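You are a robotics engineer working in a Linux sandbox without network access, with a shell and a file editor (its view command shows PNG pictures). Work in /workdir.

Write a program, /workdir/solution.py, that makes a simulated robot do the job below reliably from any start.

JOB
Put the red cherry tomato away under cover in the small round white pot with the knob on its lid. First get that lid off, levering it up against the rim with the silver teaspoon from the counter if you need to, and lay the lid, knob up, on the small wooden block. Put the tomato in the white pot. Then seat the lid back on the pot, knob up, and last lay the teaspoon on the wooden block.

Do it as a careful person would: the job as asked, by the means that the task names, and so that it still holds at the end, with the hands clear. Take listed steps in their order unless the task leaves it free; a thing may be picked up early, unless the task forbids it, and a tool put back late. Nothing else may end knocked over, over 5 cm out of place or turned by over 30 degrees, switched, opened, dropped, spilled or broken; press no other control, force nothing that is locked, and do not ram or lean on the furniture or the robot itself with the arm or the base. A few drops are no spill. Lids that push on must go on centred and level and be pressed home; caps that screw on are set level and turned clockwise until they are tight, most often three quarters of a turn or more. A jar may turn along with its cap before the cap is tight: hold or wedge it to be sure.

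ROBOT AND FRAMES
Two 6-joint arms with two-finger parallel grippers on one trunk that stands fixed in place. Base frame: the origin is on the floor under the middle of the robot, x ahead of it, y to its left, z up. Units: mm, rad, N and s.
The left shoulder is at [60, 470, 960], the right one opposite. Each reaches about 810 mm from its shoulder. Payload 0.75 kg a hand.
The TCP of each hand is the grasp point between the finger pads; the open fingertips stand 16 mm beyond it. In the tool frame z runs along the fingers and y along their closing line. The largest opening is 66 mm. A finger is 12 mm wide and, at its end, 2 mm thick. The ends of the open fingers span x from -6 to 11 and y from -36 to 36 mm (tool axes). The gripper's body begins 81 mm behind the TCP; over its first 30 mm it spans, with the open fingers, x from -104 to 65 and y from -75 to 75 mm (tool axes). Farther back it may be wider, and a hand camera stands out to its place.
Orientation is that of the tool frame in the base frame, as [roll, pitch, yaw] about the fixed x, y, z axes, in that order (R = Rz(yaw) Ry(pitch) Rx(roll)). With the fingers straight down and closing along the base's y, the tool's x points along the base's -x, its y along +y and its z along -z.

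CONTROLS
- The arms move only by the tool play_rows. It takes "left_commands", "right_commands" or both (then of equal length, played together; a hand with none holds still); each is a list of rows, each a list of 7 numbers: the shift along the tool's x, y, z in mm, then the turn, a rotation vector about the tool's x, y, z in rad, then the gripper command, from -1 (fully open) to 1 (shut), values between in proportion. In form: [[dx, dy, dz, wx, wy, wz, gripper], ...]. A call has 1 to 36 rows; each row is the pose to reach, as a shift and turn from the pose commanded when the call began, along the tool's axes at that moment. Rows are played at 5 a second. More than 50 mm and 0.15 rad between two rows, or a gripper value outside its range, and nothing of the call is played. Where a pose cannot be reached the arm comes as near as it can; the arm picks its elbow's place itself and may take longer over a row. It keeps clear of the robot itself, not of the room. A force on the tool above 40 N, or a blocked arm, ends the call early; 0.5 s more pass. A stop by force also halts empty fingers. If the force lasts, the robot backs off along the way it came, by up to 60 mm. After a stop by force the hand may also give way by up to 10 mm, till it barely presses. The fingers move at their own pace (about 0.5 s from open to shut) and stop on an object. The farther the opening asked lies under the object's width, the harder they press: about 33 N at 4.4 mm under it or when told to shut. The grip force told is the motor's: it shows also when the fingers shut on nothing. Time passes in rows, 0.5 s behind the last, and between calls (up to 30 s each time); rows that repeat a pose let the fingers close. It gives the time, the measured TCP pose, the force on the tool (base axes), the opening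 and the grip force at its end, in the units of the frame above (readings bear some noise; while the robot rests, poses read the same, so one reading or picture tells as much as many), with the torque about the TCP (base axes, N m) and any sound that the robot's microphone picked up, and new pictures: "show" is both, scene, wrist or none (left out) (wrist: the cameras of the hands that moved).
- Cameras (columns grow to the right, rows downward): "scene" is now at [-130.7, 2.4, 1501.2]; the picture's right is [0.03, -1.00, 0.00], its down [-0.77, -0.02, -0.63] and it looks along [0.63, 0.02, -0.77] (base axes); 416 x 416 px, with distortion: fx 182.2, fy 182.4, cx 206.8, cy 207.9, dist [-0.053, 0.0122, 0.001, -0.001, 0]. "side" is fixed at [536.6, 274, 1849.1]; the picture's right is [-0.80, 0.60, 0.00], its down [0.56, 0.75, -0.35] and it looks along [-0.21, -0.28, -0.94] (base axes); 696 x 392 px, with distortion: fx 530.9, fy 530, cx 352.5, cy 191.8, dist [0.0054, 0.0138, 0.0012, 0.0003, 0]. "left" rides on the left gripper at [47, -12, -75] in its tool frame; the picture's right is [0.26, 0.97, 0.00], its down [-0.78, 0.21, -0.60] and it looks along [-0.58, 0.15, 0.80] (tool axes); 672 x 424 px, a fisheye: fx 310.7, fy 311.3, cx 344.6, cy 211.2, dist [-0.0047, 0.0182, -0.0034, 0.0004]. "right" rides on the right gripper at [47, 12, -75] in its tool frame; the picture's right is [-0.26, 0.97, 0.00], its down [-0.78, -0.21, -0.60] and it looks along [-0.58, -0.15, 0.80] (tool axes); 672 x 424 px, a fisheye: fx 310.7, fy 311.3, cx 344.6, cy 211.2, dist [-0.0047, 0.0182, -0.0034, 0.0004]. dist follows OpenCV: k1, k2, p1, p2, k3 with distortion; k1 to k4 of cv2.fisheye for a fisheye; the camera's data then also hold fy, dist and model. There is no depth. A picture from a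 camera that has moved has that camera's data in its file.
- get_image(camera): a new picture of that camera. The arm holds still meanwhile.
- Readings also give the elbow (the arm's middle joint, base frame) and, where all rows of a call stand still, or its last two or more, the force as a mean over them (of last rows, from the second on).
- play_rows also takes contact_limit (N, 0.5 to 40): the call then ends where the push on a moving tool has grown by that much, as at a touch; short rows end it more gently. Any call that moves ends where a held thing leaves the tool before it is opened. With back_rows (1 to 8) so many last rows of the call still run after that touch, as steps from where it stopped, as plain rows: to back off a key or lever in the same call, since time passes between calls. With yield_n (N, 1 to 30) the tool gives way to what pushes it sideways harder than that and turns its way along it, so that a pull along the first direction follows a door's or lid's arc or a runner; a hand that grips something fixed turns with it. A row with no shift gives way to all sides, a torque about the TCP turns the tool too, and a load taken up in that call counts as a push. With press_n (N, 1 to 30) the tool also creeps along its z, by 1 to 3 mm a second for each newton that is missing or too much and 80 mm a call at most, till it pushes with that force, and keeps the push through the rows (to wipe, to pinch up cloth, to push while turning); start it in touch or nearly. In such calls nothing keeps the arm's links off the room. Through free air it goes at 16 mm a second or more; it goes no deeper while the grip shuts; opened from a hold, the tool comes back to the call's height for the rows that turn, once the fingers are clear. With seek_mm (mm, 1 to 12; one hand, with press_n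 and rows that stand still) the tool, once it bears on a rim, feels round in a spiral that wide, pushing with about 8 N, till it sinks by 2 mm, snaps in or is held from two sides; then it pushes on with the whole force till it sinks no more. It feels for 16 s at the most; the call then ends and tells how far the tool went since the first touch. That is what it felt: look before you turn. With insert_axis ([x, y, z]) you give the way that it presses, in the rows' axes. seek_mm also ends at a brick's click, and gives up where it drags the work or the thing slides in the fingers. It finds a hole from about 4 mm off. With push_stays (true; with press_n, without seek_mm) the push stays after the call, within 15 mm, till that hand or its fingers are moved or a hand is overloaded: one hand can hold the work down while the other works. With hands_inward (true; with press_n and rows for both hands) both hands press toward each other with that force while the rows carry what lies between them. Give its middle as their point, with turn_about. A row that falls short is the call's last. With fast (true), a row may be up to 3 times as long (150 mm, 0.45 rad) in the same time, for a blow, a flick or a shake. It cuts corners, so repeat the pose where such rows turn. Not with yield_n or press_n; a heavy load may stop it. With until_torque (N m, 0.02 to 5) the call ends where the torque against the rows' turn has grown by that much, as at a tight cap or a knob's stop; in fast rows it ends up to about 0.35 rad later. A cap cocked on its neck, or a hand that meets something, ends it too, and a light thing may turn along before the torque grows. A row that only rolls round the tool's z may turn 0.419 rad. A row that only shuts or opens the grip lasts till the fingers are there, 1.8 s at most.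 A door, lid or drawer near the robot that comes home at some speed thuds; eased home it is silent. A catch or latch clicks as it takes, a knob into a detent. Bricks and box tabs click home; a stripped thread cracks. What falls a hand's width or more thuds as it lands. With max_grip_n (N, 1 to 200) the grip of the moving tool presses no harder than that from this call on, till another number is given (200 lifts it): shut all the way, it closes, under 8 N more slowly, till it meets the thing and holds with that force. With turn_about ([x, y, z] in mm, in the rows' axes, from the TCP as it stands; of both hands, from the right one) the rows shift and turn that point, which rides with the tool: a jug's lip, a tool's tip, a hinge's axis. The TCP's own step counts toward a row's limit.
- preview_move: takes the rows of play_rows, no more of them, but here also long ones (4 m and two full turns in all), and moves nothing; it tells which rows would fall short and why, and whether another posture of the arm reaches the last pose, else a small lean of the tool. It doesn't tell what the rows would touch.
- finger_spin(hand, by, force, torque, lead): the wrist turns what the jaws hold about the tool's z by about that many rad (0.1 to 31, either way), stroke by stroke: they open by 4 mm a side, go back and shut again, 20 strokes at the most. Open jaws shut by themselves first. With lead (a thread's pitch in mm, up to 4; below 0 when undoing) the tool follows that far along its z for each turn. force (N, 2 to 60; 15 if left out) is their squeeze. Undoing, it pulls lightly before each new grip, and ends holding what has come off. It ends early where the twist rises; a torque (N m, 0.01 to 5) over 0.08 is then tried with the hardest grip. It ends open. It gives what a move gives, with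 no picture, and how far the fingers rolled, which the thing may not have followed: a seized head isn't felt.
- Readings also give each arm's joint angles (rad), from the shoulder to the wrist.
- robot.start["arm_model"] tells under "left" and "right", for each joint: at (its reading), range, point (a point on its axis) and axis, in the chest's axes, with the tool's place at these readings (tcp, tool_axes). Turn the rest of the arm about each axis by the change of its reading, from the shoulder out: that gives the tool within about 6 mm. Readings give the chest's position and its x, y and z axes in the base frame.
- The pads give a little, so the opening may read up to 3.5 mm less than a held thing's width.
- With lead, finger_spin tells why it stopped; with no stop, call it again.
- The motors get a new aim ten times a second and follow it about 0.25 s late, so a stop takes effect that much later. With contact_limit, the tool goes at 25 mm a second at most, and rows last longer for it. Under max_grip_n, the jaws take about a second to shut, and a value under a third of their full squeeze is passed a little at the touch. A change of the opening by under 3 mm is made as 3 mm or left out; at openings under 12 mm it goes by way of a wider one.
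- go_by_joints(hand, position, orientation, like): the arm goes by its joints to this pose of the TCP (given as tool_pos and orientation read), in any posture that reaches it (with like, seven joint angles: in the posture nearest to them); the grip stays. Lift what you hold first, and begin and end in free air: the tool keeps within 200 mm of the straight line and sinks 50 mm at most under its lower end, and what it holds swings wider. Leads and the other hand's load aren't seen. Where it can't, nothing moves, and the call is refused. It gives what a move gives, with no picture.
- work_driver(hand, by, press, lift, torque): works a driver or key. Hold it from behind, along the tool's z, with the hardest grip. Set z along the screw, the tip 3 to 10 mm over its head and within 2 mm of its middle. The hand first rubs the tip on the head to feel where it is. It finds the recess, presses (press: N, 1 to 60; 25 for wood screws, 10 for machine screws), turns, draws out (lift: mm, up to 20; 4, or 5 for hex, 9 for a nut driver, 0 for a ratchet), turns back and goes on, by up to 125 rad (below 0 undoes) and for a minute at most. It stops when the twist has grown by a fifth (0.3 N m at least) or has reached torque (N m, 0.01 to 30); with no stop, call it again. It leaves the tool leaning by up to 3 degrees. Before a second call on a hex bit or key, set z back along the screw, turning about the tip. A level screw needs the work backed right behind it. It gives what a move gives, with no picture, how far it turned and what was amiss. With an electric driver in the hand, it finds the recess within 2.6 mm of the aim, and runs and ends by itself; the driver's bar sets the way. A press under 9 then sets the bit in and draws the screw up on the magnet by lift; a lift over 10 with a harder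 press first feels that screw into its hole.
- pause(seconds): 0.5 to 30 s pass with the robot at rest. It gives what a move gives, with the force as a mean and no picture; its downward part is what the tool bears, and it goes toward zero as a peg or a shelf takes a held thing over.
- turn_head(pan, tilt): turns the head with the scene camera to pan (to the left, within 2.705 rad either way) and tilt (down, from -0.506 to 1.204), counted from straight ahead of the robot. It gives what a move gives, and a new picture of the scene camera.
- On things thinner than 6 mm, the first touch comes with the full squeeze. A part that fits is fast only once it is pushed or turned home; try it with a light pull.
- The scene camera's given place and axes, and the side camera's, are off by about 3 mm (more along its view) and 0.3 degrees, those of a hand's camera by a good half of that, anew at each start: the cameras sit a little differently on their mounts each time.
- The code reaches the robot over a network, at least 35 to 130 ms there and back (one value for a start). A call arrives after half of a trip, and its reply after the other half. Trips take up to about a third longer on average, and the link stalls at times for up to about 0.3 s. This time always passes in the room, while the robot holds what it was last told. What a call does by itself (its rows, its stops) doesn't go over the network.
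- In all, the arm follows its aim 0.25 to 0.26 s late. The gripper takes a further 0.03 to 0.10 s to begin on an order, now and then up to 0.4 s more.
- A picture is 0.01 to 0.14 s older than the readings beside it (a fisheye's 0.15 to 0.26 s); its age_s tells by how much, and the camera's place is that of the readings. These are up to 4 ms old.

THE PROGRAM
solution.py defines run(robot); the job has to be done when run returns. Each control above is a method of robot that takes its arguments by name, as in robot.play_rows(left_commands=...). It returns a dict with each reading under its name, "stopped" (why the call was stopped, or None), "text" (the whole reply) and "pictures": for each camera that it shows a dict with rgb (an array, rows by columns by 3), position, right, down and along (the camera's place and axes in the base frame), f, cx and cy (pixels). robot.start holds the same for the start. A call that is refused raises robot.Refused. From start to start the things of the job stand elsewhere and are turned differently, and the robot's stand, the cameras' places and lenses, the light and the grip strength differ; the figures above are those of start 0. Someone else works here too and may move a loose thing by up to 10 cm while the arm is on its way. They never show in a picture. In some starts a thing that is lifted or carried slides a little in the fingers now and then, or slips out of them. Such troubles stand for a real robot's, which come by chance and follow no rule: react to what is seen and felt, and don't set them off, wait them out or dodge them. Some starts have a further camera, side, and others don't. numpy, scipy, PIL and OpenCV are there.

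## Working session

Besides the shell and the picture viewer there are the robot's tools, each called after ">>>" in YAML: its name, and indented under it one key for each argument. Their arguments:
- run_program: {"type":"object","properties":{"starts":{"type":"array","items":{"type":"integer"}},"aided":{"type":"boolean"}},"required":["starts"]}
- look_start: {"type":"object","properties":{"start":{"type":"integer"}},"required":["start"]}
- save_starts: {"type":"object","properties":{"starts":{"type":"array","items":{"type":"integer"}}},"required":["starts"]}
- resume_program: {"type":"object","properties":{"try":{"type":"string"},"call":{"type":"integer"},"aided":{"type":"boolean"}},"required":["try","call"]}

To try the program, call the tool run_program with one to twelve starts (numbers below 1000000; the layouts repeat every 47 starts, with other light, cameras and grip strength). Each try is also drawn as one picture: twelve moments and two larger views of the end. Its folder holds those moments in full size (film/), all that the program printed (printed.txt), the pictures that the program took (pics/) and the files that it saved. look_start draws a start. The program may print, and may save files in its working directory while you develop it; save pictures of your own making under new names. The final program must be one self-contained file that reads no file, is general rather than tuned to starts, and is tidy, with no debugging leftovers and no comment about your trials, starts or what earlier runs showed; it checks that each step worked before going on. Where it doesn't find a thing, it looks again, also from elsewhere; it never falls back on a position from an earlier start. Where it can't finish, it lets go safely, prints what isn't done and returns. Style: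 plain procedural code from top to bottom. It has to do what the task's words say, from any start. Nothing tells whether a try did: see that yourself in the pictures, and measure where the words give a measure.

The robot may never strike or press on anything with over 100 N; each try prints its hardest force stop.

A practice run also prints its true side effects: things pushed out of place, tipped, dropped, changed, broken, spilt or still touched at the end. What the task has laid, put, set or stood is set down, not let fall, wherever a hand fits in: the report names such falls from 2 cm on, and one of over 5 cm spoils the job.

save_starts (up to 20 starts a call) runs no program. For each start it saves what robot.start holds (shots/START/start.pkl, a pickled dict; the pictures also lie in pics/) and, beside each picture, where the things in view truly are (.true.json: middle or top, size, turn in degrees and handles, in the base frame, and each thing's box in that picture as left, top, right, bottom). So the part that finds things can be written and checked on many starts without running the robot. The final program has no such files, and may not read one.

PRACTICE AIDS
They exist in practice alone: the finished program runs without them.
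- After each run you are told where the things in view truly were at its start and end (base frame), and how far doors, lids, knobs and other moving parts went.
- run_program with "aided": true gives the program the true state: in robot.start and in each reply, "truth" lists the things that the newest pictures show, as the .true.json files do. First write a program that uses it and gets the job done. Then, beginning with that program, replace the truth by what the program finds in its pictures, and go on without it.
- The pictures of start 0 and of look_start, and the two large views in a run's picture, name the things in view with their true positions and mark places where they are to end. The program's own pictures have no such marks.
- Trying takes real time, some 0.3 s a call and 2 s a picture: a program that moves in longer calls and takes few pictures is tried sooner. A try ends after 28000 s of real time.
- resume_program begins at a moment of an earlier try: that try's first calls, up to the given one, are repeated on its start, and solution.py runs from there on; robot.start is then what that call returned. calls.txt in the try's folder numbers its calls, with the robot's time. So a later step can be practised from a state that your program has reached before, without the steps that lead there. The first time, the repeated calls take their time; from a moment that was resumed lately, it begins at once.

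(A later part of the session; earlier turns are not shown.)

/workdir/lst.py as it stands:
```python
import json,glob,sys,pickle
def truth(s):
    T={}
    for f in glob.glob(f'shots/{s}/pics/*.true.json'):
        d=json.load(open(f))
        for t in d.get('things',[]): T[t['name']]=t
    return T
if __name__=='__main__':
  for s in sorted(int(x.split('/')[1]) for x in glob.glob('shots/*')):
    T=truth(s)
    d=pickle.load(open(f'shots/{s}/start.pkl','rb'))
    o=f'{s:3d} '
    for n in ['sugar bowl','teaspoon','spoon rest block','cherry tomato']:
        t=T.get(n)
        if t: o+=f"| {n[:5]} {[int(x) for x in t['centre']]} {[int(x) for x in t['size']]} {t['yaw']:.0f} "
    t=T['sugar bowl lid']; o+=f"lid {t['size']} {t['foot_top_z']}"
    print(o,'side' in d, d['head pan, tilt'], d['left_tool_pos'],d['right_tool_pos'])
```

```bash
cd /workdir && sed -i "s#glob.glob(f'shots/#glob.glob(f'/workdir/shots/#" lst.py && time python3 dev/mock.py 0:3
```

```text
0 OK   209s real 14 ['FALL tomato 32->923', 'BUMP'] ['[  3] VIEW 0 scene', '[  3]    pot    q1.00 s1.00 at [486.7  30.8 915. ] err [-3.3  1.8  0. ] ', '[  3]    block  q1.00 s1.00 at [437.6 205.5 915. ] err [-3.4  1.5  0. ] -0deg ', '[  3]    tomato q1.00 s1.00 at [ 528.7 -203.5  915. ] err [-3.3  2.5  0. ] ', '[  3]    spoon  q0.99 s1.00 at [397.1 -38.7 915. ] err [-2.9  2.3  0. ] 0deg ', '[  3]    crock  q1.00 s1.00 at [ 645.5 -177.4  915. ] err [-4.5  2.6  0. ] ', '[  3] PICK_UP lid block', '[  3] CHOOSE lid block 1.07 left [ 0. 30.]', '[  4]   fingers left 48 -> 48.0 f 0', '[  5]   move left n16 to [ 427.9   91.3 1080.5] e [-0.1 -0.  -0. ] dq [0 0 0 0 0 0] s [-1  1 -1 -1 -1  1] F [0 0 0]', '[  6] VIEW 1 left [ 427.8   91.3 1080.5] lean 30', '[  6]    pot    q1.00 s0.99 at [487.3  30.4 915. ] err [-2.7  1.4  0.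 ] ', '[  6]    spoon  q0.95 s0.71 at [398.  -40.7 915. ] err [-2.   0.3 -0. ] -0deg ', '[  6]    block  q0.72 s0.24 at [439.2 201.3 915. ] err [-1.8 -2.7  0. ] 2deg ', '[  7]   move left n4 to [ 473.4   45.4 1042.8] e [-0.2 -0.2 -0.1] dq [0 0 0 0 0 0] s [-1  1 -1  1  1 -1] F [0 0 0]', '[  8] VIEW 2 left [ 473.2   45.2 1042.7] lean 30', '[  8]    pot    q0.97 s0.72 at [488.   30.3 915. ] err [-2.   1.3  0. ] ', '[  8]    spoon  q0.82 s0.25 at [398.6 -39.9 915. ] err [-1.4  1.1  0. ] -0deg ', '[  9]   move left n6 to [ 486.3   31.9 1012.4] e [-0.  -0.  -0.3] dq [0 0 0 0 0 0] s [ 1  1 -1 -1 -1  1] F [0 0 0]', '[ 10]   fingers left 0 -> 18.5 f 0', '[ 11]   move left n5 to [ 486.3   31.8 1037.2] e [ 0.1 -0.1  0.3] dq [0 0 0 0 0 0] s [ 1  1 -1 -1  1  1] F [0 0 0]', '[ 12] VIEW 3 left [ 486.4   31.7 1037.4] lean 30', '[ 12]    HOLD lid q0.90 s0.41 grip pt [ 1.7 -0.   8.6] up [-0.505  0.002 -0.863] tilt 0.3 at [488.2  29.8 997.6] err [-1.6  1.  -0.1] w 18.5', '[ 12] LINE_UP lid block', '[ 13] VIEW 4 left [ 486.4   31.7 1037.4] lean 30', '[ 14]   move left n9 to [ 334.7  117.9 1054.8] e [0.  0.1 0.4] dq [ 0 -1  0  0  0  0] s [-1 -1  1  1 -1 -1] F [0 0 0]', '[ 15] VIEW 5 left [ 334.7  118.  1055.2] lean 30', '[ 15]    HOLD lid q0.97 s0.70 grip pt [ 1.4 -0.1  8.5] up [-0.504  0.002 -0.863] tilt 0.1 at [ 337.4  116.3 1015.6] err [-1.2  1.2 -0.1] w 18.5', '[ 15]    block  q0.83 s0.87 at [441.  201.7 915. ] err [ 0.  -2.3  0. ] -0deg ', '[ 15]    spoon  q0.95 s0.59 at [398.4 -40.4 915. ] err [-1.6  0.6 -0. ] -1deg ', '[ 16]   move left n6 to [ 438.   204.  1016.6] e [-0.  0. -0.] dq [0 0 0 0 0 0] s [ 1  1  1 -1 -1  1] F [0 0 0]', '[ 17] VIEW 6 left [ 438.   204.  1016.6] lean 30', '[ 17]    HOLD lid q0.98 s0.77 grip pt [ 1.5 -0.2  8.5] up [-0.504  0.002 -0.863] tilt 0.0 at [440.5 202.2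 977. ] err [-0.8 -0.5  0.3] w 18.5', '[ 17]    spoon  q1.00 s1.00 at [398.6 -40.6 915. ] err [-1.4  0.4  0. ] -0deg ', '[ 17]    pot    q0.92 s0.45 at [488.3  29.5 915. ] err [-1.7  0.5  0. ] ', '[ 17]    block  q0.81 s0.24 at [440.4 202.5 915. ] err [-0.6 -1.5  0. ] -0deg ', '[ 17] SET_DOWN', '[ 17] TOUCH_DOWN left', '[ 18]   move left n5 to [437.9 204.3 990.6] e [-0.2  0.4  3.9] dq [ 0 -9  0  0  0  0] s [ 1  1  1  1 -1 -1] F [0 0 0]', '[ 19]   fingers left 48 -> 48.0 f 0', '[ 20]   move left n5 to [ 427.1  210.9 1011.9] e [-0.4  0.2 -0.4] dq [ 0 -1  2  0  0 -2] s [-1 -1  1 -1  1 -1] F [0 0 0]', '[ 21]   move left n4 to [ 367.1  246.4 1058.1] e [-0.   0.2  0.3] dq [ 0 -1  0  0  0  0] s [-1 -1  1  1  1 -1] F [0 0 0]', '[ 22] VIEW 7 left [ 367.1  246.6 1058.4] lean 30', '[ 22]    spoon  q1.00 s1.00 at [398.5 -40.5 915. ] err [-1.5  0.5  0. ] -0deg ', '[ 22]    lid    q1.00 s0.96 at [439.9 202.6 955. ] err [-1.3 -0.4  0. ] ', '[ 22]    block  q0.94 s0.71 at [440.1 203.  915. ] err [-0.9 -1.  -0. ] 0deg ', '[ 22] PICK_UP tomato pot', '[ 22] CHOOSE tomato pot 1.34 right [ 0. 35.]', '[ 23]   move left n11 to [ 290.   451.2 1155. ] e [ 0.1 -0.1 -0.1] dq [0 0 0 0 0 0] s [ 1  1 -1 -1  1  1] F [0 0 0]', '[ 25]   fingers right 52 -> 52.0 f 0', '[ 26]   move right n15 to [ 450.4 -248.   996.2] e [0.  0.  0.2] dq [0 0 0 0 0 0] s [ 1  1  1  1 -1 -1] F [0 0 0]', '[ 27] VIEW 8 right [ 450.5 -248.   996.4] lean 35', '[ 27]    tomato q1.00 s1.00 at [ 527.3 -205.9  915. ] err [-4.7  0.1  0. ] ', '[ 27]    spoon  q0.98 s0.82 at [398.2 -40.8 915. ] err [-1.8  0.2  0. ] -0deg ', '[ 27]    pot    q0.85 s0.29 at [488.4  28.6 915. ] err [-1.6 -0.4 -0. ] ', '[ 28]   move right n3 to [ 509.1 -218.6  964.2] e [-0.1  0.2 -0.1] dq [0 0 0 0 0 0] s [-1  1 -1  1 -1  1] F [0 0 0]', '[ 29] VIEW 9 right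 [ 509.  -218.4  964. ] lean 35', '[ 29]    tomato q1.00 s1.00 at [ 529.6 -206.8  915. ] err [-2.4 -0.8  0. ] ', '[ 29]    pot    q0.78 s0.21 at [488.7  29.2 915. ] err [-1.3  0.2  0. ] ', '[ 30]   move right n6 to [ 527.5 -208.   935.5] e [-0.1  0.  -0.1] dq [0 0 0 0 0 0] s [-1  1 -1  1 -1 -1] F [0 0 0]', '[ 31]   fingers right 0 -> 27.5 f 0', '[ 32]   move right n5 to [ 527.4 -207.9  960.4] e [-0.2 -0.1  0.2] dq [ 0 -1  0  0  0  0] s [-1 -1 -1  1  1 -1] F [0 0 0]', '[ 33] VIEW 10 right [ 527.2 -208.   960.6] lean 35', '[ 33]    HOLD tomato q0.95 s0.56 grip pt [1.6 0.2 7.1] up [-0.574  0.001 -0.819] tilt 0.1 at [ 529.5 -206.6  940.3] err [-2.3 -0.8  0.1] w 27.5', '[ 33] LINE_UP tomato pot', '[ 34] VIEW 11 right [ 527.2 -208.   960.6] lean 35', '[ 35]   move right n5 to [ 533.8 -110.2 1010.3] e [-0.1 -0.  -0.5] dq [0 0 0 0 0 0] s [ 1  1 -1  1  1 -1] F [0 0 0]', '[ 36] VIEW 12 right [ 533.6 -110.2 1009.8] lean 42', '[ 36]    HOLD tomato q0.95 s0.57 grip pt [1.3 0.1 7.1] up [-0.574  0.001 -0.819] tilt 6.9 at [ 537.1 -106.   990.1] err [-1.5 -0.8  0.2] w 27.5', '[ 36]    pot    q0.99 s0.91 at [488.4  28.3 915. ] err [-1.6 -0.7  0. ] ', '[ 36]    lid    q0.99 s0.84 at [439.7 202.6 955. ] err [-1.5 -0.4  0. ] ', '[ 37]   move right n6 to [ 482.1   20.9 1023.3] e [-0.1  0.2 -0.1] dq [0 0 0 0 0 0] s [ 1  1 -1 -1  1  1] F [0 0 0]', '[ 38] VIEW 13 right [ 482.    21.1 1023.2] lean 42', '[ 38]    HOLD tomato q0.90 s0.39 grip pt [1.6 0.  7.3] up [-0.574  0.001 -0.819] tilt 7.0 at [ 485.5   25.1 1003.2] err [-1.5 -0.4 -0.4] w 27.5', '[ 38]    lid    q1.00 s1.00 at [439.6 202.5 955. ] err [-1.5 -0.6  0. ] ', '[ 38]    block  q0.97 s0.71 at [439.8 203.  915.1] err [-1.2 -1.   0.1] 0deg ', '[ 38]    pot    q0.94 s0.52 at [488.7  28.5 915. ] err [-1.3 -0.5 -0. ] ', '[ 39]   move right n9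 to [497.6  38.9 975.2] e [ 0.   0.  -0.2] dq [ 0  0  0 -2  0  0] s [ 1  1 -1 -1 -1  1] F [0 0 0]', '[ 40]   fingers right 34 -> 34.5 f 0', '[ 41]   move right n9 to [ 482.3   21.1 1023.3] e [ 0.  -0.   0.3] dq [ 0 -1  0 -2  0  0] s [ 1 -1  1 -1  1  1] F [0 0 0]', '[ 42]   move right n22 to [ 290.  -451.2 1155. ] e [-0.1  0.1  0.1] dq [ 0 -1  0  0  0  0] s [-1 -1 -1  1  1 -1] F [0 0 0]', '[ 44] VIEW 14 left [ 291.9  451.1 1152.9] lean 0', '[ 45]   move left n20 to [ 540.5   42.7 1081. ] e [-0.2 -0.1  0.1] dq [0 0 0 0 0 0] s [-1  1 -1 -1  1 -1] F [0 0 0]', '[ 46] VIEW 15 left [ 540.3   42.6 1081.1] lean 40', '[ 46]    pot    q1.00 s1.00 at [488.7  28.1 915. ] err [-1.3 -0.9  0. ] ', '[ 47] VIEW 16 left [ 540.3   42.4 1080.8] lean 40', '[ 47] IN POT True', '[ 47] PICK_UP lid pot', '[ 47] CHOOSE lid pot 1.07 left [ 0. 30.]', '[ 48]   fingers left 48 -> 48.0 f 0', '[ 49]   move left n17 to [ 371.   250.9 1062.5] e [-0.   0.3  0.2] dq [ 0 -1  0  0  0  0] s [ 1 -1  1  1  1  1] F [0 0 0]', '[ 50] VIEW 17 left [ 371.   251.2 1062.6] lean 30', '[ 50]    spoon  q1.00 s1.00 at [398.6 -40.9 915. ] err [-1.4  0.1 -0. ] -0deg ', '[ 50]    lid    q1.00 s1.00 at [439.9 202.4 955. ] err [-1.3 -0.6 -0. ] ', '[ 50]    block  q0.96 s0.71 at [440.  202.9 915.1] err [-1.  -1.1  0.1] 0deg ', '[ 51]   move left n3 to [ 423.7  213.8 1024.7] e [ 0.1  0.2 -0.2] dq [0 0 0 0 0 0] s [ 1  1 -1  1 -1  1] F [0 0 0]', '[ 52] VIEW 18 left [ 423.8  214.  1024.6] lean 30', '[ 52]    spoon  q1.00 s1.00 at [398.6 -40.9 915. ] err [-1.4  0.1 -0. ] -0deg ', '[ 52]    lid    q1.00 s1.00 at [440.  202.4 955. ] err [-1.2 -0.7 -0. ] ', '[ 52]    block  q0.86 s0.46 at [440.3 202.7 915. ] err [-0.7 -1.3  0. ] 0deg ', '[ 52]    pot    q0.80 s0.23 at [488.6  28.5 915. ] err [-1.4 -0.5 -0. ] ', '[ 53]   move left n6 to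 [438.5 203.6 994.4] e [ 0.1  0.2 -0.2] dq [0 0 0 0 0 0] s [ 1  1  1  1 -1  1] F [0 0 0]', '[ 54]   fingers left 0 -> 18.5 f 0', '[ 55]   move left n5 to [ 438.6  203.7 1019.3] e [-0.   0.   0.5] dq [ 0 -1  0  0  0  0] s [ 1 -1 -1  1  1  1] F [0 0 0]', '[ 56] VIEW 19 left [ 438.6  203.8 1019.7] lean 30', '[ 56]    HOLD lid q0.98 s0.78 grip pt [ 1.9 -0.1  8.1] up [-0.503  0.001 -0.864] tilt 0.1 at [440.4 202.3 980.3] err [-0.8 -0.7  0.1] w 18.5', '[ 56] LINE_UP lid pot', '[ 57] VIEW 20 left [ 438.6  203.8 1019.7] lean 30', '[ 58]   move left n6 to [ 526.1  179.5 1047.4] e [-0.1  0.  -0.4] dq [0 0 0 0 0 0] s [ 1  1 -1 -1  1  1] F [0 0 0]', '[ 59] VIEW 21 left [ 526.   179.5 1047. ] lean 30', '[ 59]    HOLD lid q0.98 s0.76 grip pt [ 1.5 -0.   7.7] up [-0.502  0.001 -0.865] tilt 0.0 at [ 527.6  177.5 1008.1] err [-1.  -0.7 -0.1] w 18.5', '[ 59]    pot    q1.00 s1.00 at [488.6  28.6 915. ] err [-1.4 -0.4 -0. ] ', '[ 59]    spoon  q1.00 s0.95 at [398.9 -41.2 915. ] err [-1.1 -0.2  0. ] -0deg ', '[ 60]   move left n8 to [ 487.1   30.6 1033.8] e [0.  0.2 0.6] dq [ 0 -1  0  1  0  0] s [-1 -1  1  1 -1  1] F [0 0 0]', '[ 61] VIEW 22 left [ 487.1   30.9 1034.4] lean 30', '[ 61]    HOLD lid q0.90 s0.39 grip pt [ 1.6 -0.1  7.9] up [-0.502  0.002 -0.865] tilt 0.0 at [488.8  28.8 995.3] err [-1.1 -0.5 -0.4] w 18.5', '[ 61]    spoon  q0.78 s0.21 at [398.9 -41.2 915. ] err [-1.1 -0.2  0. ] -0deg ', '[ 61] TOUCH_DOWN left', '[ 62]   move left n6 to [ 487.1   30.7 1006.1] e [-0.4  0.3  6.2] dq [  0 -10   0   0   0   0] s [-1 -1  1 -1 -1  1] F [0 0 0]', '[ 63] VIEW 23 left [ 486.8   31.  1012.3] lean 31', '[ 63]    HOLD lid None grip pt [ 1.6 -0.1  7.9] up [-0.502  0.002 -0.865] tilt 0.6 at [488.7  28.7 973.2] err [-1.  -0.7 -0.2] w 18.5', '[ 64]   fingers left 48 -> 48.0 f 0', '[ 65]   move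 left n5 to [ 478.6   40.8 1033.8] e [-0.2 -0.   0.6] dq [ 0 -1  0  0  0  0] s [ 1 -1  1 -1  1  1] F [0 0 0]', '[ 66]   move left n4 to [ 433.8   94.8 1079.3] e [-0.1  0.2  0.2] dq [ 0 -1  0  0  0  0] s [ 1 -1  1 -1  1  1] F [0 0 0]', '[ 67] VIEW 24 left [ 433.6   95.  1079.5] lean 31', '[ 67]    pot    q1.00 s1.00 at [488.4  28.7 915. ] err [-1.6 -0.3  0. ] ', '[ 67]    spoon  q0.96 s0.75 at [399.  -41.2 915. ] err [-1.  -0.2  0. ] -0deg ', '[ 67] PICK_UP spoon block', '[ 67] CHOOSE spoon block 2.98 right [180.  20.]', '[ 68]   move left n16 to [ 290.   451.2 1155. ] e [-0.2  0.1  0.2] dq [ 0 -1  0  0  0  0] s [ 1 -1 -1  1  1  1] F [0 0 0]', '[ 70]   fingers right 30 -> 30.0 f 0', '[ 71]   move right n18 to [ 398.8 -114.1 1015. ] e [ 0.1 -0.2 -0. ] dq [0 0 0 0 0 0] s [ 1  1 -1  1 -1 -1] F [0 0 0]', '[ 72] VIEW 25 right [ 398.9 -114.3 1015. ] lean 20', '[ 72]    spoon  q1.00 s1.00 at [399.2 -41.2 915. ] err [-0.8 -0.2 -0. ] -0deg ', '[ 72]    block  q0.98 s0.75 at [440.9 202.5 915.1] err [-0.1 -1.5  0.1] 0deg ', '[ 72]    pot    q0.85 s0.29 at [488.8  28.8 915. ] err [-1.2 -0.2 -0. ] ', '[ 73]   move right n3 to [399.2 -57.1 966.6] e [ 0.1 -0.2 -0.4] dq [0 0 0 0 0 0] s [ 1  1 -1 -1 -1  1] F [0 0 0]', '[ 74] VIEW 26 right [399.3 -57.3 966.2] lean 20', '[ 74]    spoon  q0.98 s0.81 at [399.2 -41.2 915. ] err [-0.8 -0.2 -0. ] -0deg ', '[ 74]    block  q0.98 s0.74 at [440.9 202.5 915.1] err [-0.1 -1.5  0.1] 0deg ', '[ 74] TOUCH_DOWN right', '[ 75]   move right n7 to [399.3 -45.1 929.7] e [0.2 0.2 4.3] dq [ 0 -8  0  0  0  0] s [ 1  1  1  1 -1 -1] F [0 0 0]', '[ 76]   fingers right 0 -> 9.5 f 0', '[ 77]   move right n5 to [399.4 -44.9 959. ] e [-0.   0.1  0.2] dq [0 0 0 0 0 0] s [ 1 -1 -1 -1  1  1] F [0 0 0]', '[ 78] VIEW 27 right [399.4 -44.9 959.2] lean 20', '[ 78]    HOLD spoon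 q0.93 s0.49 grip pt [ 2.4  0.2 17. ] up [-0.346 -0.006 -0.938] tilt 0.1 at [399.3 -41.2 940.4] err [-0.7 -0.2  0. ] -0deg w 9.5', '[ 78] LINE_UP spoon block', '[ 78] STOPOVER [404. -23. 934.]', '[ 78] PUT_ASIDE', '[ 79]   move right n3 to [404.4 -23.5 955.8] e [-0.2  0.2 -0.1] dq [0 0 0 0 0 0] s [ 1  1 -1  1  1 -1] F [0 0 0]', '[ 79] SET_DOWN', '[ 79] TOUCH_DOWN right', '[ 80]   move right n5 to [404.4 -23.5 929.8] e [-0.1  0.2  4.5] dq [ 0 -8  0  0  0  0] s [ 1  1  1  1 -1 -1] F [0 0 0]', '[ 81]   fingers right 30 -> 30.0 f 0', '[ 82]   move right n5 to [406.3 -31.8 957.7] e [-0.   0.   0.3] dq [ 0 -1  0  0  0  0] s [-1 -1 -1 -1  1  1] F [0 0 0]', '[ 83]   move right n4 to [ 421.4  -90.8 1015. ] e [-0.2 -0.2  0.1] dq [ 0 -1  1  0  0  0] s [-1 -1  1  1  1 -1] F [0 0 0]', '[ 84] VIEW 28 right [ 421.3  -91.  1015.2] lean 21', '[ 84]    spoon  q1.00 s1.00 at [403.4 -19.3 915. ] err [-0.6  0.   0. ] -0deg ', '[ 84]    block  q0.95 s0.59 at [440.9 202.6 915.1] err [-0.1 -1.4  0.1] 0deg ', '[ 84]    pot    q0.80 s0.23 at [489.2  28.7 915. ] err [-0.8 -0.3 -0. ] ', '[ 84] PICK_UP spoon block', '[ 84] CHOOSE spoon block 1.48 left [ 0. 20.]', '[ 85]   move right n21 to [ 290.  -451.2 1155. ] e [-0.1  0.   0.2] dq [ 0 -1  0  0  0  0] s [-1 -1 -1 -1  1  1] F [0 0 0]', '[ 87]   fingers left 30 -> 30.0 f 0', '[ 88]   move left n18 to [ 384.7   51.2 1015. ] e [0.1 0.1 0.3] dq [0 0 0 0 0 0] s [-1  1 -1 -1 -1  1] F [0 0 0]', '[ 89] VIEW 29 left [ 384.8   51.2 1015.3] lean 20', '[ 89]    spoon  q1.00 s1.00 at [403.4 -19.4 915. ] err [-0.6 -0.1  0. ] -0deg ', '[ 89]    pot    q0.93 s0.50 at [489.2  28.8 915. ] err [-0.8 -0.2 -0. ] ', '[ 90]   move left n4 to [399.3  -4.1 966.6] e [ 0.2 -0.1  0. ] dq [ 0  0  0  0 -1  0] s [-1  1 -1  1 -1 -1] F [0 0 0]', '[ 91] VIEW 30 left [399.6  -4.2 966.6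] lean 20', '[ 91]    spoon  q0.98 s0.76 at [403.5 -19.5 915. ] err [-0.5 -0.2  0. ] -0deg ', '[ 91]    pot    q0.92 s0.44 at [489.2  28.7 915. ] err [-0.8 -0.3 -0. ] ', '[ 91] TOUCH_DOWN left', '[ 92]   move left n8 to [402.5 -15.7 929.7] e [ 0.1 -0.2  3.4] dq [ 0 -6  0  0  0  0] s [-1  1  1 -1 -1  1] F [0 0 0]', '[ 93]   fingers left 0 -> 9.5 f 0', '[ 94]   move left n5 to [402.6 -15.9 958.1] e [-0.   0.1  0.3] dq [ 0 -1  0  0  0  0] s [-1 -1 -1  1  1 -1] F [0 0 0]', '[ 95] VIEW 31 left [402.6 -15.8 958.4] lean 20', '[ 95]    HOLD spoon q0.89 s0.39 grip pt [ 1.8 -0.2 16.2] up [-0.353  0.006 -0.936] tilt 0.4 at [403.4 -19.6 940.5] err [-0.5 -0.2  0.2] 0deg w 9.5', '[ 95] LINE_UP spoon block', '[ 96] VIEW 32 left [402.6 -15.8 958.4] lean 20', '[ 97]   move left n19 to [ 415.1   80.3 1032.9] e [-0.2 -0.1  0.5] dq [ 0 -1  0  0  0  0] s [-1 -1  1  1 -1 -1] F [0 0 0]', '[ 98] VIEW 33 left [ 414.9   80.2 1033.4] lean 21', '[ 98]    HOLD spoon q0.89 s0.38 grip pt [ 2.   0.  16.3] up [-0.354  0.01  -0.935] tilt 0.3 at [ 418.7   79.6 1015.5] err [-0.6 -0.6  0.5] 0deg w 9.5', '[ 98]    block  q0.83 s0.84 at [440.9 202.8 915. ] err [-0.1 -1.2  0. ] 0deg ', '[ 98]    pot    q0.92 s0.46 at [489.1  29.  915. ] err [-0.9 -0.  -0. ] ', '[ 99]   move left n6 to [437.  203.2 995. ] e [-0.1  0.   0.3] dq [ 0 -1  0  0  0  0] s [ 1 -1  1 -1 -1  1] F [0 0 0]', '[100] VIEW 34 left [437.  203.2 995.3] lean 21', '[100]    HOLD spoon q0.37 s0.39 grip pt [ 2.   0.  16.3] up [-0.354  0.01  -0.935] tilt 0.0 at [440.8 202.7 977.3] err [-0.4 -0.2  0.8] 0deg w 9.5', '[100]    pot    q0.97 s0.69 at [489.1  29.  915. ] err [-0.9 -0.  -0. ] ', '[100]    block  q0.88 s0.35 at [441.  203.2 914.9] err [-0.  -0.8 -0.1] 0deg ', '[100] SET_DOWN', '[100] TOUCH_DOWN left', '[101]   move left n5 to [437.1 203.7 968.8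] e [-0.2  0.3  5.5] dq [  0 -12   0   0   0   0] s [ 1  1  1  1 -1 -1] F [0 0 0]', '[102]   fingers left 30 -> 30.0 f 0', '[103]   move left n5 to [428.3 205.2 992.2] e [-0.1 -0.   0.3] dq [ 0 -1  0  0  0  0] s [-1 -1 -1 -1  1  1] F [0 0 0]', '[104]   move left n4 to [ 367.9  215.1 1049.3] e [-0.2 -0.1  0.3] dq [ 0 -1  0  0  0  0] s [-1 -1  1  1  1 -1] F [0 0 0]', '[105] VIEW 35 left [ 367.7  215.  1049.6] lean 21', '[105]    spoon  q0.93 s1.00 at [440.9 203.4 955. ] err [-0.8 -0.3  0. ] 0deg ', '[105]    block  q0.92 s0.65 at [440.4 203.6 915.1] err [-0.6 -0.4  0.1] -0deg ', '[105]    pot    q0.87 s0.34 at [489.   29.  915.1] err [-1.  -0.   0.1] ', '[106]   move left n11 to [ 290.   451.2 1155. ] e [-0.1 -0.   0.2] dq [0 0 0 0 0 0] s [ 1 -1 -1 -1  1  1] F [0 0 0]', "ND 208.8 cpu 15 {'left': array([ 1.,  2., -0.,  2., -5., 11.,  0., -0., -0.]), 'right': array([ 23.,   4.,  -1., -50., -20.,   2.,  -0.,   0.,   0.])}"]
< truncated 15126 characters >ock  q0.80 s0.45 at [544.  199.  915.1] err [-0.   0.   0.1] -0deg ', '[ 99] SET_DOWN', '[ 99] TOUCH_DOWN left', '[100]   move left n5 to [543.3 199.6 968.7] e [-0.1  0.1  5.7] dq [  0 -10   0   0   0   0] s [ 1  1  1 -1 -1  1] F [0 0 0]', '[101]   fingers left 30 -> 30.0 f 0', '[102]   move left n5 to [540.2 202.7 993.5] e [-0.1 -0.2  0.6] dq [ 0 -1  0  0  0  1] s [ 1 -1 -1 -1  1  1] F [0 0 0]', '[103]   move left n4 to [ 507.3  239.6 1061. ] e [-0.1  0.1  0.5] dq [ 0 -1  0  0  0  0] s [ 1 -1  1 -1  1  1] F [0 0 0]', '[104] VIEW 35 left [ 507.2  239.7 1061.5] lean 10', '[104]    spoon  q0.95 s1.00 at [543.9 199.  955. ] err [-0.8  0.5  0. ] -0deg ', '[104]    block  q0.94 s0.74 at [543.9 199.6 915. ] err [-0.1  0.6 -0. ] -0deg ', '[105]   move left n13 to [ 290.   451.2 1155. ] e [-0.2 -0.1 -0. ] dq [0 0 0 0 0 0] s [ 1 -1  1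  1  1 -1] F [0 0 0]', "ND 212.0 cpu 21 {'left': array([  6.,   5.,   3., -51.,  26.,  18.,   0.,  -0.,  -0.]), 'right': array([-9.,  4.,  5., 12., -2., 19.,  0.,  0.,  0.])}"]
2 OK   160s real 13 ['FALL tomato 31->923', 'BUMP'] ['[  2] VIEW 0 scene', '[  2]    pot    q1.00 s1.00 at [436.6  39.8 915. ] err [-3.4  1.8  0. ] ', '[  2]    block  q1.00 s1.00 at [363.9 262.7 915. ] err [-3.1  1.7  0. ] -0deg ', '[  2]    tomato q1.00 s1.00 at [ 406.1 -135.5  915. ] err [-2.9  2.5  0. ] ', '[  2]    spoon  q0.99 s1.00 at [331.9   3.3 915. ] err [-3.1  2.3  0. ] 0deg ', '[  2]    crock  q1.00 s1.00 at [ 595.9 -169.4  915. ] err [-4.1  2.6  0. ] ', '[  2] PICK_UP lid block', '[  2] CHOOSE lid block 0.70 left [ 0. 20.]', '[  3]   fingers left 48 -> 48.0 f 0', '[  4]   move left n16 to [ 390.6   92.4 1094. ] e [-0.2 -0.1 -0.2] dq [0 0 0 0 0 0] s [-1  1 -1 -1 -1  1] F [0 0 0]', '[  5] VIEW 1 left [ 390.5   92.3 1093.9] lean 20', '[  5]    spoon  q0.94 s0.70 at [335.6  -1.4 915. ] err [ 0.6 -2.4 -0. ] 0deg ', '[  5]    pot    q0.99 s0.89 at [438.7  36.  915. ] err [-1.3 -2.   0. ] ', '[  6]   move left n4 to [ 430.3   45.7 1045.6] e [0.1 0.1 0.1] dq [0 0 0 0 0 0] s [ 1  1 -1  1 -1 -1] F [0 0 0]', '[  7] VIEW 2 left [ 430.3   45.7 1045.7] lean 20', '[  7]    pot    q0.97 s0.74 at [438.6  35.5 915. ] err [-1.4 -2.5 -0. ] ', '[  7]    tomato q0.89 s0.39 at [ 407.2 -138.5  915. ] err [-1.8 -0.5  0. ] ', '[  8]   move left n6 to [ 437.9   37.6 1012.7] e [-0.2 -0.1 -0.2] dq [0 0 0 0 0 0] s [-1  1  1  1 -1 -1] F [0 0 0]', '[  9]   fingers left 0 -> 18.5 f 0', '[ 10]   move left n5 to [ 437.7   37.5 1037.5] e [-0.1  0.1  0.2] dq [0 0 0 0 0 0] s [-1  1 -1  1  1 -1] F [0 0 0]', '[ 11] VIEW 3 left [ 437.7   37.6 1037.6] lean 20', '[ 11]    HOLD lid q0.89 s0.36 grip pt [1.8 0.1 8.5] up [-0.338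 -0.003 -0.941] tilt 0.2 at [438.6  36.7 997.6] err [-1.5 -1.6 -0.2] w 18.5', '[ 11] LINE_UP lid block', '[ 12] VIEW 4 left [ 437.7   37.6 1037.6] lean 20', '[ 13]   move left n12 to [ 256.1  184.3 1055.1] e [-0.2  0.1 -0. ] dq [0 0 0 0 0 0] s [-1 -1  1  1  1 -1] F [0 0 0]', '[ 14] VIEW 5 left [ 255.9  184.4 1055.1] lean 20', '[ 14]    HOLD lid q0.98 s0.75 grip pt [1.6 0.1 8.1] up [-0.337 -0.002 -0.941] tilt 0.0 at [ 256.9  183.7 1015.4] err [-1.1 -0.8 -0.4] w 18.5', '[ 14]    block  q0.90 s0.56 at [366.3 260.1 915. ] err [-0.7 -0.9 -0. ] -0deg ', '[ 14]    pot    q0.88 s0.34 at [438.2  38.  915. ] err [-1.8 -0.   0. ] ', '[ 15]   move left n6 to [ 365.1  260.7 1016.6] e [-0.4  0.1 -0.6] dq [0 0 1 0 0 0] s [ 1  1  1 -1 -1  1] F [0 0 0]', '[ 16] VIEW 6 left [ 364.7  260.9 1016. ] lean 20', '[ 16]    HOLD lid q0.98 s0.75 grip pt [1.8 0.1 8.1] up [-0.338 -0.003 -0.941] tilt 0.2 at [365.5 260.5 976.2] err [-1.4 -0.2 -0.3] w 18.5', '[ 16]    spoon  q1.00 s1.00 at [333.9   1.3 915. ] err [-1.1  0.3 -0. ] -0deg ', '[ 16] SET_DOWN', '[ 16] TOUCH_DOWN left', '[ 17]   move left n5 to [364.9 260.4 990.7] e [0.2 0.8 4.1] dq [  2 -11   0   0   0   1] s [ 1  1  1  1 -1  1] F [0 0 0]', '[ 18]   fingers left 48 -> 48.0 f 0', '[ 19]   move left n5 to [ 358.3  265.6 1014.3] e [-0.1  0.2  0.1] dq [ 0 -1  0  0  0  0] s [ 1 -1 -1  1  1  1] F [0 0 0]', '[ 20]   move left n4 to [ 308.2  299.  1072.4] e [-0.   0.2  0.3] dq [ 0 -1  0  0  0  0] s [-1 -1 -1  1  1 -1] F [0 0 0]', '[ 21] VIEW 7 left [ 308.2  299.1 1072.7] lean 20', '[ 21]    lid    q0.99 s0.93 at [366.  260.8 955. ] err [-1.2 -0.1  0. ] ', '[ 21]    block  q0.94 s0.71 at [366.2 260.6 915. ] err [-0.8 -0.4 -0. ] -0deg ', '[ 21]    spoon  q0.93 s0.50 at [333.7   1.3 915. ] err [-1.3  0.3 -0. ] -0deg ', '[ 21] PICK_UP tomato pot', '[ 21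] CHOOSE tomato pot 0.63 right [0. 0.]', '[ 22]   move left n8 to [ 290.   451.2 1155. ] e [ 0.  -0.   0.2] dq [0 0 0 0 0 0] s [ 1  1 -1 -1  1  1] F [0 0 0]', '[ 24]   fingers right 52 -> 52.0 f 0', '[ 25]   move right n14 to [ 382.  -161.8 1035.6] e [0.2 0.5 0.2] dq [ 0  0  0  0 -2  0] s [ 1  1 -1 -1 -1 -1] F [0 0 0]', '[ 26] VIEW 8 right [ 382.2 -161.3 1035.8] lean 0', '[ 26]    tomato q1.00 s1.00 at [ 407.7 -137.   915. ] err [-1.3  1.   0. ] ', '[ 27]   move right n3 to [ 409.2 -135.6  970.6] e [0.1 0.  0. ] dq [0 0 0 0 0 0] s [ 1  1 -1  1 -1 -1] F [0 0 0]', '[ 28] VIEW 9 right [ 409.3 -135.6  970.7] lean 0', '[ 28]    tomato q1.00 s1.00 at [ 407.5 -137.2  915. ] err [-1.5  0.8  0. ] ', '[ 28]    spoon  q0.93 s0.51 at [333.9   1.6 915. ] err [-1.1  0.6 -0. ] -0deg ', '[ 29]   move right n6 to [ 408.9 -135.8  935.6] e [-0.4  0.4  0.1] dq [1 0 0 0 0 0] s [ 1  1  1  1 -1  1] F [0 0 0]', '[ 30]   fingers right 0 -> 27.5 f 0', '[ 31]   move right n5 to [ 408.5 -135.4  960.8] e [0.1 0.1 0.3] dq [ 0 -1  0  0  0  0] s [ 1 -1 -1  1  1  1] F [0 0 0]', '[ 32] VIEW 10 right [ 408.6 -135.4  961.1] lean 0', '[ 32]    HOLD tomato q0.95 s0.56 grip pt [2.2 0.2 7.2] up [-0.     0.001 -1.   ] tilt 0.1 at [ 406.9 -136.7  940.3] err [-1.5  0.7 -0.3] w 27.5', '[ 32] LINE_UP tomato pot', '[ 33] VIEW 11 right [ 408.6 -135.4  961.1] lean 0', '[ 34]   move right n8 to [ 493.1  -97.4 1007.1] e [ 0.  -0.2  0.5] dq [ 0 -1  0  0  0  0] s [-1 -1  1  1 -1 -1] F [0 0 0]', '[ 35] VIEW 12 right [ 493.1  -97.6 1007.6] lean 36', '[ 35]    HOLD tomato q0.95 s0.57 grip pt [2.  0.2 7.4] up [-0.     0.001 -1.   ] tilt 36.0 at [499.4 -88.9 989.4] err [-1.5  0.4 -0.4] w 27.5', '[ 35]    pot    q0.97 s0.71 at [438.8  38.  915. ] err [-1.2  0.   0. ] ', '[ 35]    lid    q0.95 s0.56 at [366.  260.8 955. ] err [-1.3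 -0.1  0. ] ', '[ 36]   move right n7 to [ 435.    33.  1022.4] e [ 0.3 -0.2  0.1] dq [0 0 0 0 0 0] s [ 1  1 -1 -1  1  1] F [0 0 0]', '[ 37] VIEW 13 right [ 435.3   32.8 1022.6] lean 36', '[ 37]    HOLD tomato q0.85 s0.30 grip pt [2.  0.4 7.6] up [-0.     0.001 -1.   ] tilt 36.0 at [ 441.5   41.7 1004.2] err [-1.6  0.7 -0.5] w 27.5', '[ 37]    block  q0.97 s0.71 at [366.1 260.7 915. ] err [-0.9 -0.3  0. ] -0deg ', '[ 37]    lid    q0.96 s0.64 at [366.  260.6 955. ] err [-1.2 -0.3 -0. ] ', '[ 37]    pot    q0.93 s0.49 at [438.8  38.3 915. ] err [-1.2  0.3 -0. ] ', '[ 38]   move right n10 to [447.3  49.8 972.1] e [ 0.4 -0.2  0.3] dq [ 0  0  0 -2  0  0] s [ 1  1 -1 -1 -1  1] F [0 0 0]', '[ 39]   fingers right 34 -> 34.5 f 0', '[ 40]   move right n10 to [ 435.    33.3 1022.4] e [ 0.1 -0.5  0.2] dq [ 0 -1  2 -2  0  0] s [ 1 -1  1 -1  1  1] F [0 0 0]', '[ 41]   move right n21 to [ 290.  -451.2 1155. ] e [-0.3 -0.1  0.2] dq [ 0 -1  0  0  0  0] s [-1 -1 -1  1  1 -1] F [0 0 0]', '[ 43] VIEW 14 left [ 280.8  434.4 1155.9] lean 6', '[ 44]   move left n19 to [ 498.8   41.1 1075. ] e [-0.1 -0.   0.3] dq [0 0 0 0 0 0] s [-1  1 -1 -1  1 -1] F [0 0 0]', '[ 45] VIEW 15 left [ 498.8   41.1 1075.3] lean 30', '[ 45]    pot    q0.99 s0.88 at [438.7  36.6 915. ] err [-1.3 -1.4  0. ] ', '[ 46] VIEW 16 left [ 498.9   41.2 1075.1] lean 30', '[ 46] IN POT True', '[ 46] PICK_UP lid pot', '[ 46] CHOOSE lid pot 0.70 left [ 0. 20.]', '[ 47]   fingers left 48 -> 48.0 f 0', '[ 48]   move left n17 to [ 308.4  300.  1076. ] e [0.2 0.3 0.1] dq [0 0 0 2 0 0] s [ 1 -1  1  1  1  1] F [0 0 0]', '[ 49] VIEW 17 left [ 308.6  300.4 1076.1] lean 20', '[ 49]    lid    q1.00 s0.95 at [366.  260.7 955. ] err [-1.3 -0.2 -0. ] ', '[ 49]    block  q0.96 s0.63 at [366.  260.7 915. ] err [-1.  -0.3  0. ] 0deg ', '[ 49]    spoon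  q0.92 s0.47 at [334.    1.4 915. ] err [-1.   0.4 -0. ] -0deg ', '[ 50]   move left n3 to [ 355.3  267.9 1027.6] e [0.3 0.2 0.1] dq [0 0 0 1 0 0] s [ 1  1 -1  1 -1  1] F [0 0 0]', '[ 51] VIEW 18 left [ 355.6  268.1 1027.7] lean 20', '[ 51]    lid    q1.00 s0.97 at [366.  260.6 955. ] err [-1.3 -0.3 -0. ] ', '[ 51]    spoon  q0.94 s0.52 at [334.    1.4 915. ] err [-1.   0.4 -0. ] -0deg ', '[ 51]    block  q0.88 s0.34 at [366.3 260.6 914.9] err [-0.7 -0.4 -0.1] -0deg ', '[ 52]   move left n6 to [365.3 261.2 994.7] e [0.3 0.3 0.1] dq [1 0 0 1 0 1] s [ 1  1  1  1 -1  1] F [0 0 0]', '[ 53]   fingers left 0 -> 18.5 f 0', '[ 54]   move left n5 to [ 365.6  261.5 1019.8] e [-0.1  0.1 -0. ] dq [0 0 0 0 0 0] s [ 1 -1 -1  1  1  1] F [0 0 0]', '[ 55] VIEW 19 left [ 365.5  261.6 1019.8] lean 20', '[ 55]    HOLD lid q0.97 s0.74 grip pt [ 1.8 -0.   7.8] up [-0.343  0.001 -0.939] tilt 0.1 at [366.3 261.  980.4] err [-1.2 -0.3  0.1] w 18.5', '[ 55] LINE_UP lid pot', '[ 56] VIEW 20 left [ 365.5  261.6 1019.8] lean 20', '[ 57]   move left n10 to [ 504.1  153.2 1047.4] e [0.1 0.  0.2] dq [0 0 0 0 0 0] s [ 1  1 -1 -1  1  1] F [0 0 0]', '[ 58] VIEW 21 left [ 504.2  153.2 1047.6] lean 20', '[ 58]    HOLD lid q0.98 s0.76 grip pt [ 2.  -0.2  8.1] up [-0.344  0.002 -0.939] tilt 0.0 at [ 504.6  152.4 1007.8] err [-1.4 -0.6 -0.1] w 18.5', '[ 58]    pot    q1.00 s1.00 at [438.8  37.4 915. ] err [-1.2 -0.6  0. ] ', '[ 59]   move left n7 to [ 438.3   38.2 1034.8] e [-0.3 -0.   0.4] dq [ 0 -1  0  0  0  0] s [-1 -1  1  1 -1 -1] F [0 0 0]', '[ 60] VIEW 22 left [ 438.    38.2 1035.2] lean 20', '[ 60]    HOLD lid q0.89 s0.37 grip pt [1.6 0.1 7.8] up [-0.343  0.001 -0.939] tilt 0.1 at [439.   37.4 995.9] err [-1.5 -0.6 -0.1] w 18.5', '[ 60] TOUCH_DOWN left', '[ 61]   move left n6 to [ 437.9   38.3 1006.4]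 e [-0.2  0.4  5.8] dq [  0 -10   0   1   0   0] s [-1 -1  1  1 -1 -1] F [0 0 0]', '[ 62] VIEW 23 left [ 437.7   38.7 1012.2] lean 21', '[ 62]    HOLD lid None grip pt [1.6 0.1 7.8] up [-0.343  0.001 -0.939] tilt 0.6 at [438.8  37.6 972.9] err [-1.3 -0.6 -0. ] w 18.5', '[ 63]   fingers left 48 -> 48.0 f 0', '[ 64]   move left n5 to [ 431.9   45.4 1035.6] e [-0.2  0.1  0.7] dq [ 0 -1  0  0  0  0] s [-1 -1 -1  1  1 -1] F [0 0 0]', '[ 65]   move left n4 to [ 392.3   91.9 1092.7] e [-0.1  0.1  0.9] dq [ 0 -2  0  1  0 -2] s [ 1 -1  1  1  1 -1] F [0 0 0]', '[ 66] VIEW 24 left [ 392.2   92.  1093.6] lean 21', '[ 66]    pot    q1.00 s0.96 at [438.2  37.8 915. ] err [-1.8 -0.2  0. ] ', '[ 66]    spoon  q0.89 s0.51 at [334.1   1.2 915. ] err [-0.9  0.2 -0. ] -0deg ', '[ 66] PICK_UP spoon block', '[ 66] CHOOSE spoon block 0.22 left [0. 5.]', '[ 67]   fingers left 30 -> 30.0 f 0', '[ 68]   move left n7 to [ 324.8   45.3 1029. ] e [0.  0.1 0.1] dq [0 0 0 0 0 0] s [-1  1 -1 -1  1  1] F [0 0 0]', '[ 69] VIEW 25 left [ 324.9   45.4 1029.1] lean 5', '[ 69]    spoon  q0.98 s1.00 at [334.    1.2 915. ] err [-1.   0.2 -0. ] -0deg ', '[ 69]    pot    q0.94 s0.53 at [438.6  38.2 915. ] err [-1.4  0.2  0. ] ', '[ 70]   move left n4 to [333.5   3.6 967.5] e [-0.1 -0.1 -0. ] dq [0 0 0 0 0 0] s [-1  1 -1  1 -1 -1] F [0 0 0]', '[ 71] VIEW 26 left [333.4   3.5 967.4] lean 5', '[ 71]    spoon  q0.98 s0.76 at [334.1   1.  915. ] err [-0.9  0.  -0. ] -0deg ', '[ 71]    pot    q0.91 s0.44 at [438.7  38.  915. ] err [-1.3  0.   0. ] ', '[ 71] TOUCH_DOWN left', '[ 72]   move left n7 to [334.2   0.5 928.6] e [ 0.1 -0.3  3.8] dq [ 0 -7  0  1  0 -1] s [-1  1  1  1 -1 -1] F [0 0 0]', '[ 73]   fingers left 0 -> 9.5 f 0', '[ 74]   move left n5 to [334.3   0.2 957.4] e [-0.1 -0.   0.4] dq [ 0 -1  0  0  0  0] s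 [-1 -1 -1  1  1 -1] F [0 0 0]', '[ 75] VIEW 27 left [334.3   0.1 957.8] lean 5', '[ 75]    HOLD spoon q0.90 s0.41 grip pt [ 2.3 -0.1 14.7] up [-0.103  0.003 -0.995] tilt 0.4 at [334.    1.  940.9] err [-1.   0.2  0.4] 0deg w 9.5', '[ 75] LINE_UP spoon block', '[ 76] VIEW 28 left [334.3   0.1 957.8] lean 5', '[ 77]   move left n8 to [ 288.2  163.  1031.8] e [-0.1  0.2  0.3] dq [ 0 -1  0  0  0  0] s [ 1 -1  1  1  1 -1] F [0 0 0]', '[ 78] VIEW 29 left [ 288.1  163.2 1032.1] lean 6', '[ 78]    HOLD spoon q0.89 s0.38 grip pt [ 2.3 -0.3 14.6] up [-0.107  0.004 -0.994] tilt 0.2 at [ 287.4  163.5 1015.3] err [-1.   0.   0.7] 0deg w 9.5', '[ 78]    block  q0.75 s0.80 at [366.3 260.4 914.9] err [-0.7 -0.6 -0.1] -0deg ', '[ 78]    pot    q0.82 s0.25 at [438.7  38.4 915.1] err [-1.3  0.4  0.1] ', '[ 79]   move left n6 to [367.  260.  993.7] e [-0.2  0.  -0.1] dq [0 0 0 0 0 0] s [ 1  1  1 -1 -1  1] F [0 0 0]', '[ 80] VIEW 30 left [366.8 260.  993.5] lean 6', '[ 80]    HOLD spoon q0.34 s0.41 grip pt [ 2.3 -0.3 14.6] up [-0.107  0.004 -0.994] tilt 0.0 at [366.2 260.3 976.8] err [-1.3  0.2  0.8] 0deg w 9.5', '[ 80]    block  q0.86 s0.31 at [366.1 260.5 914.7] err [-0.9 -0.5 -0.3] 0deg ', '[ 80] SET_DOWN', '[ 80] TOUCH_DOWN left', '[ 81]   move left n5 to [366.8 260.3 967.5] e [-0.3  0.2  6.9] dq [  0 -19   0   0   0   1] s [ 1  1  1  1 -1  1] F [0 0 0]', '[ 82]   fingers left 30 -> 30.0 f 0', '[ 83]   move left n5 to [364.6 262.  992.1] e [-0.2 -0.1  0.1] dq [0 0 0 0 0 0] s [ 1 -1 -1  1  1  1] F [0 0 0]', '[ 84]   move left n4 to [ 329.7  290.1 1062.8] e [ 0.1 -0.   0.3] dq [0 0 0 1 0 0] s [ 1 -1 -1  1  1  1] F [0 0 0]', '[ 85] VIEW 31 left [ 329.7  290.  1063. ] lean 6', '[ 85]    spoon  q0.93 s1.00 at [365.8 260.9 955.1] err [-1.1 -0.4  0.1] -0deg ', '[ 85]    block  q0.92 s0.61 at [365.8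 260.3 915.1] err [-1.2 -0.7  0.1] -0deg ', '[ 86]   move left n8 to [ 290.   451.2 1155. ] e [-0.1 -0.1  0.2] dq [ 0 -1  0  0  0  0] s [ 1 -1 -1  1  1 -1] F [0 0 0]', "cpu 14 {'left': array([  2.,  -3.,  -7., -99.,  50.,  36.,   0.,  -0.,  -1.]), 'right': array([ -4.,   4.,   6., -23.,  21., -10.,  -0.,   0.,   0.])}"]
real	0m47.356s
user	0m49.046s
sys	0m1.355s
```

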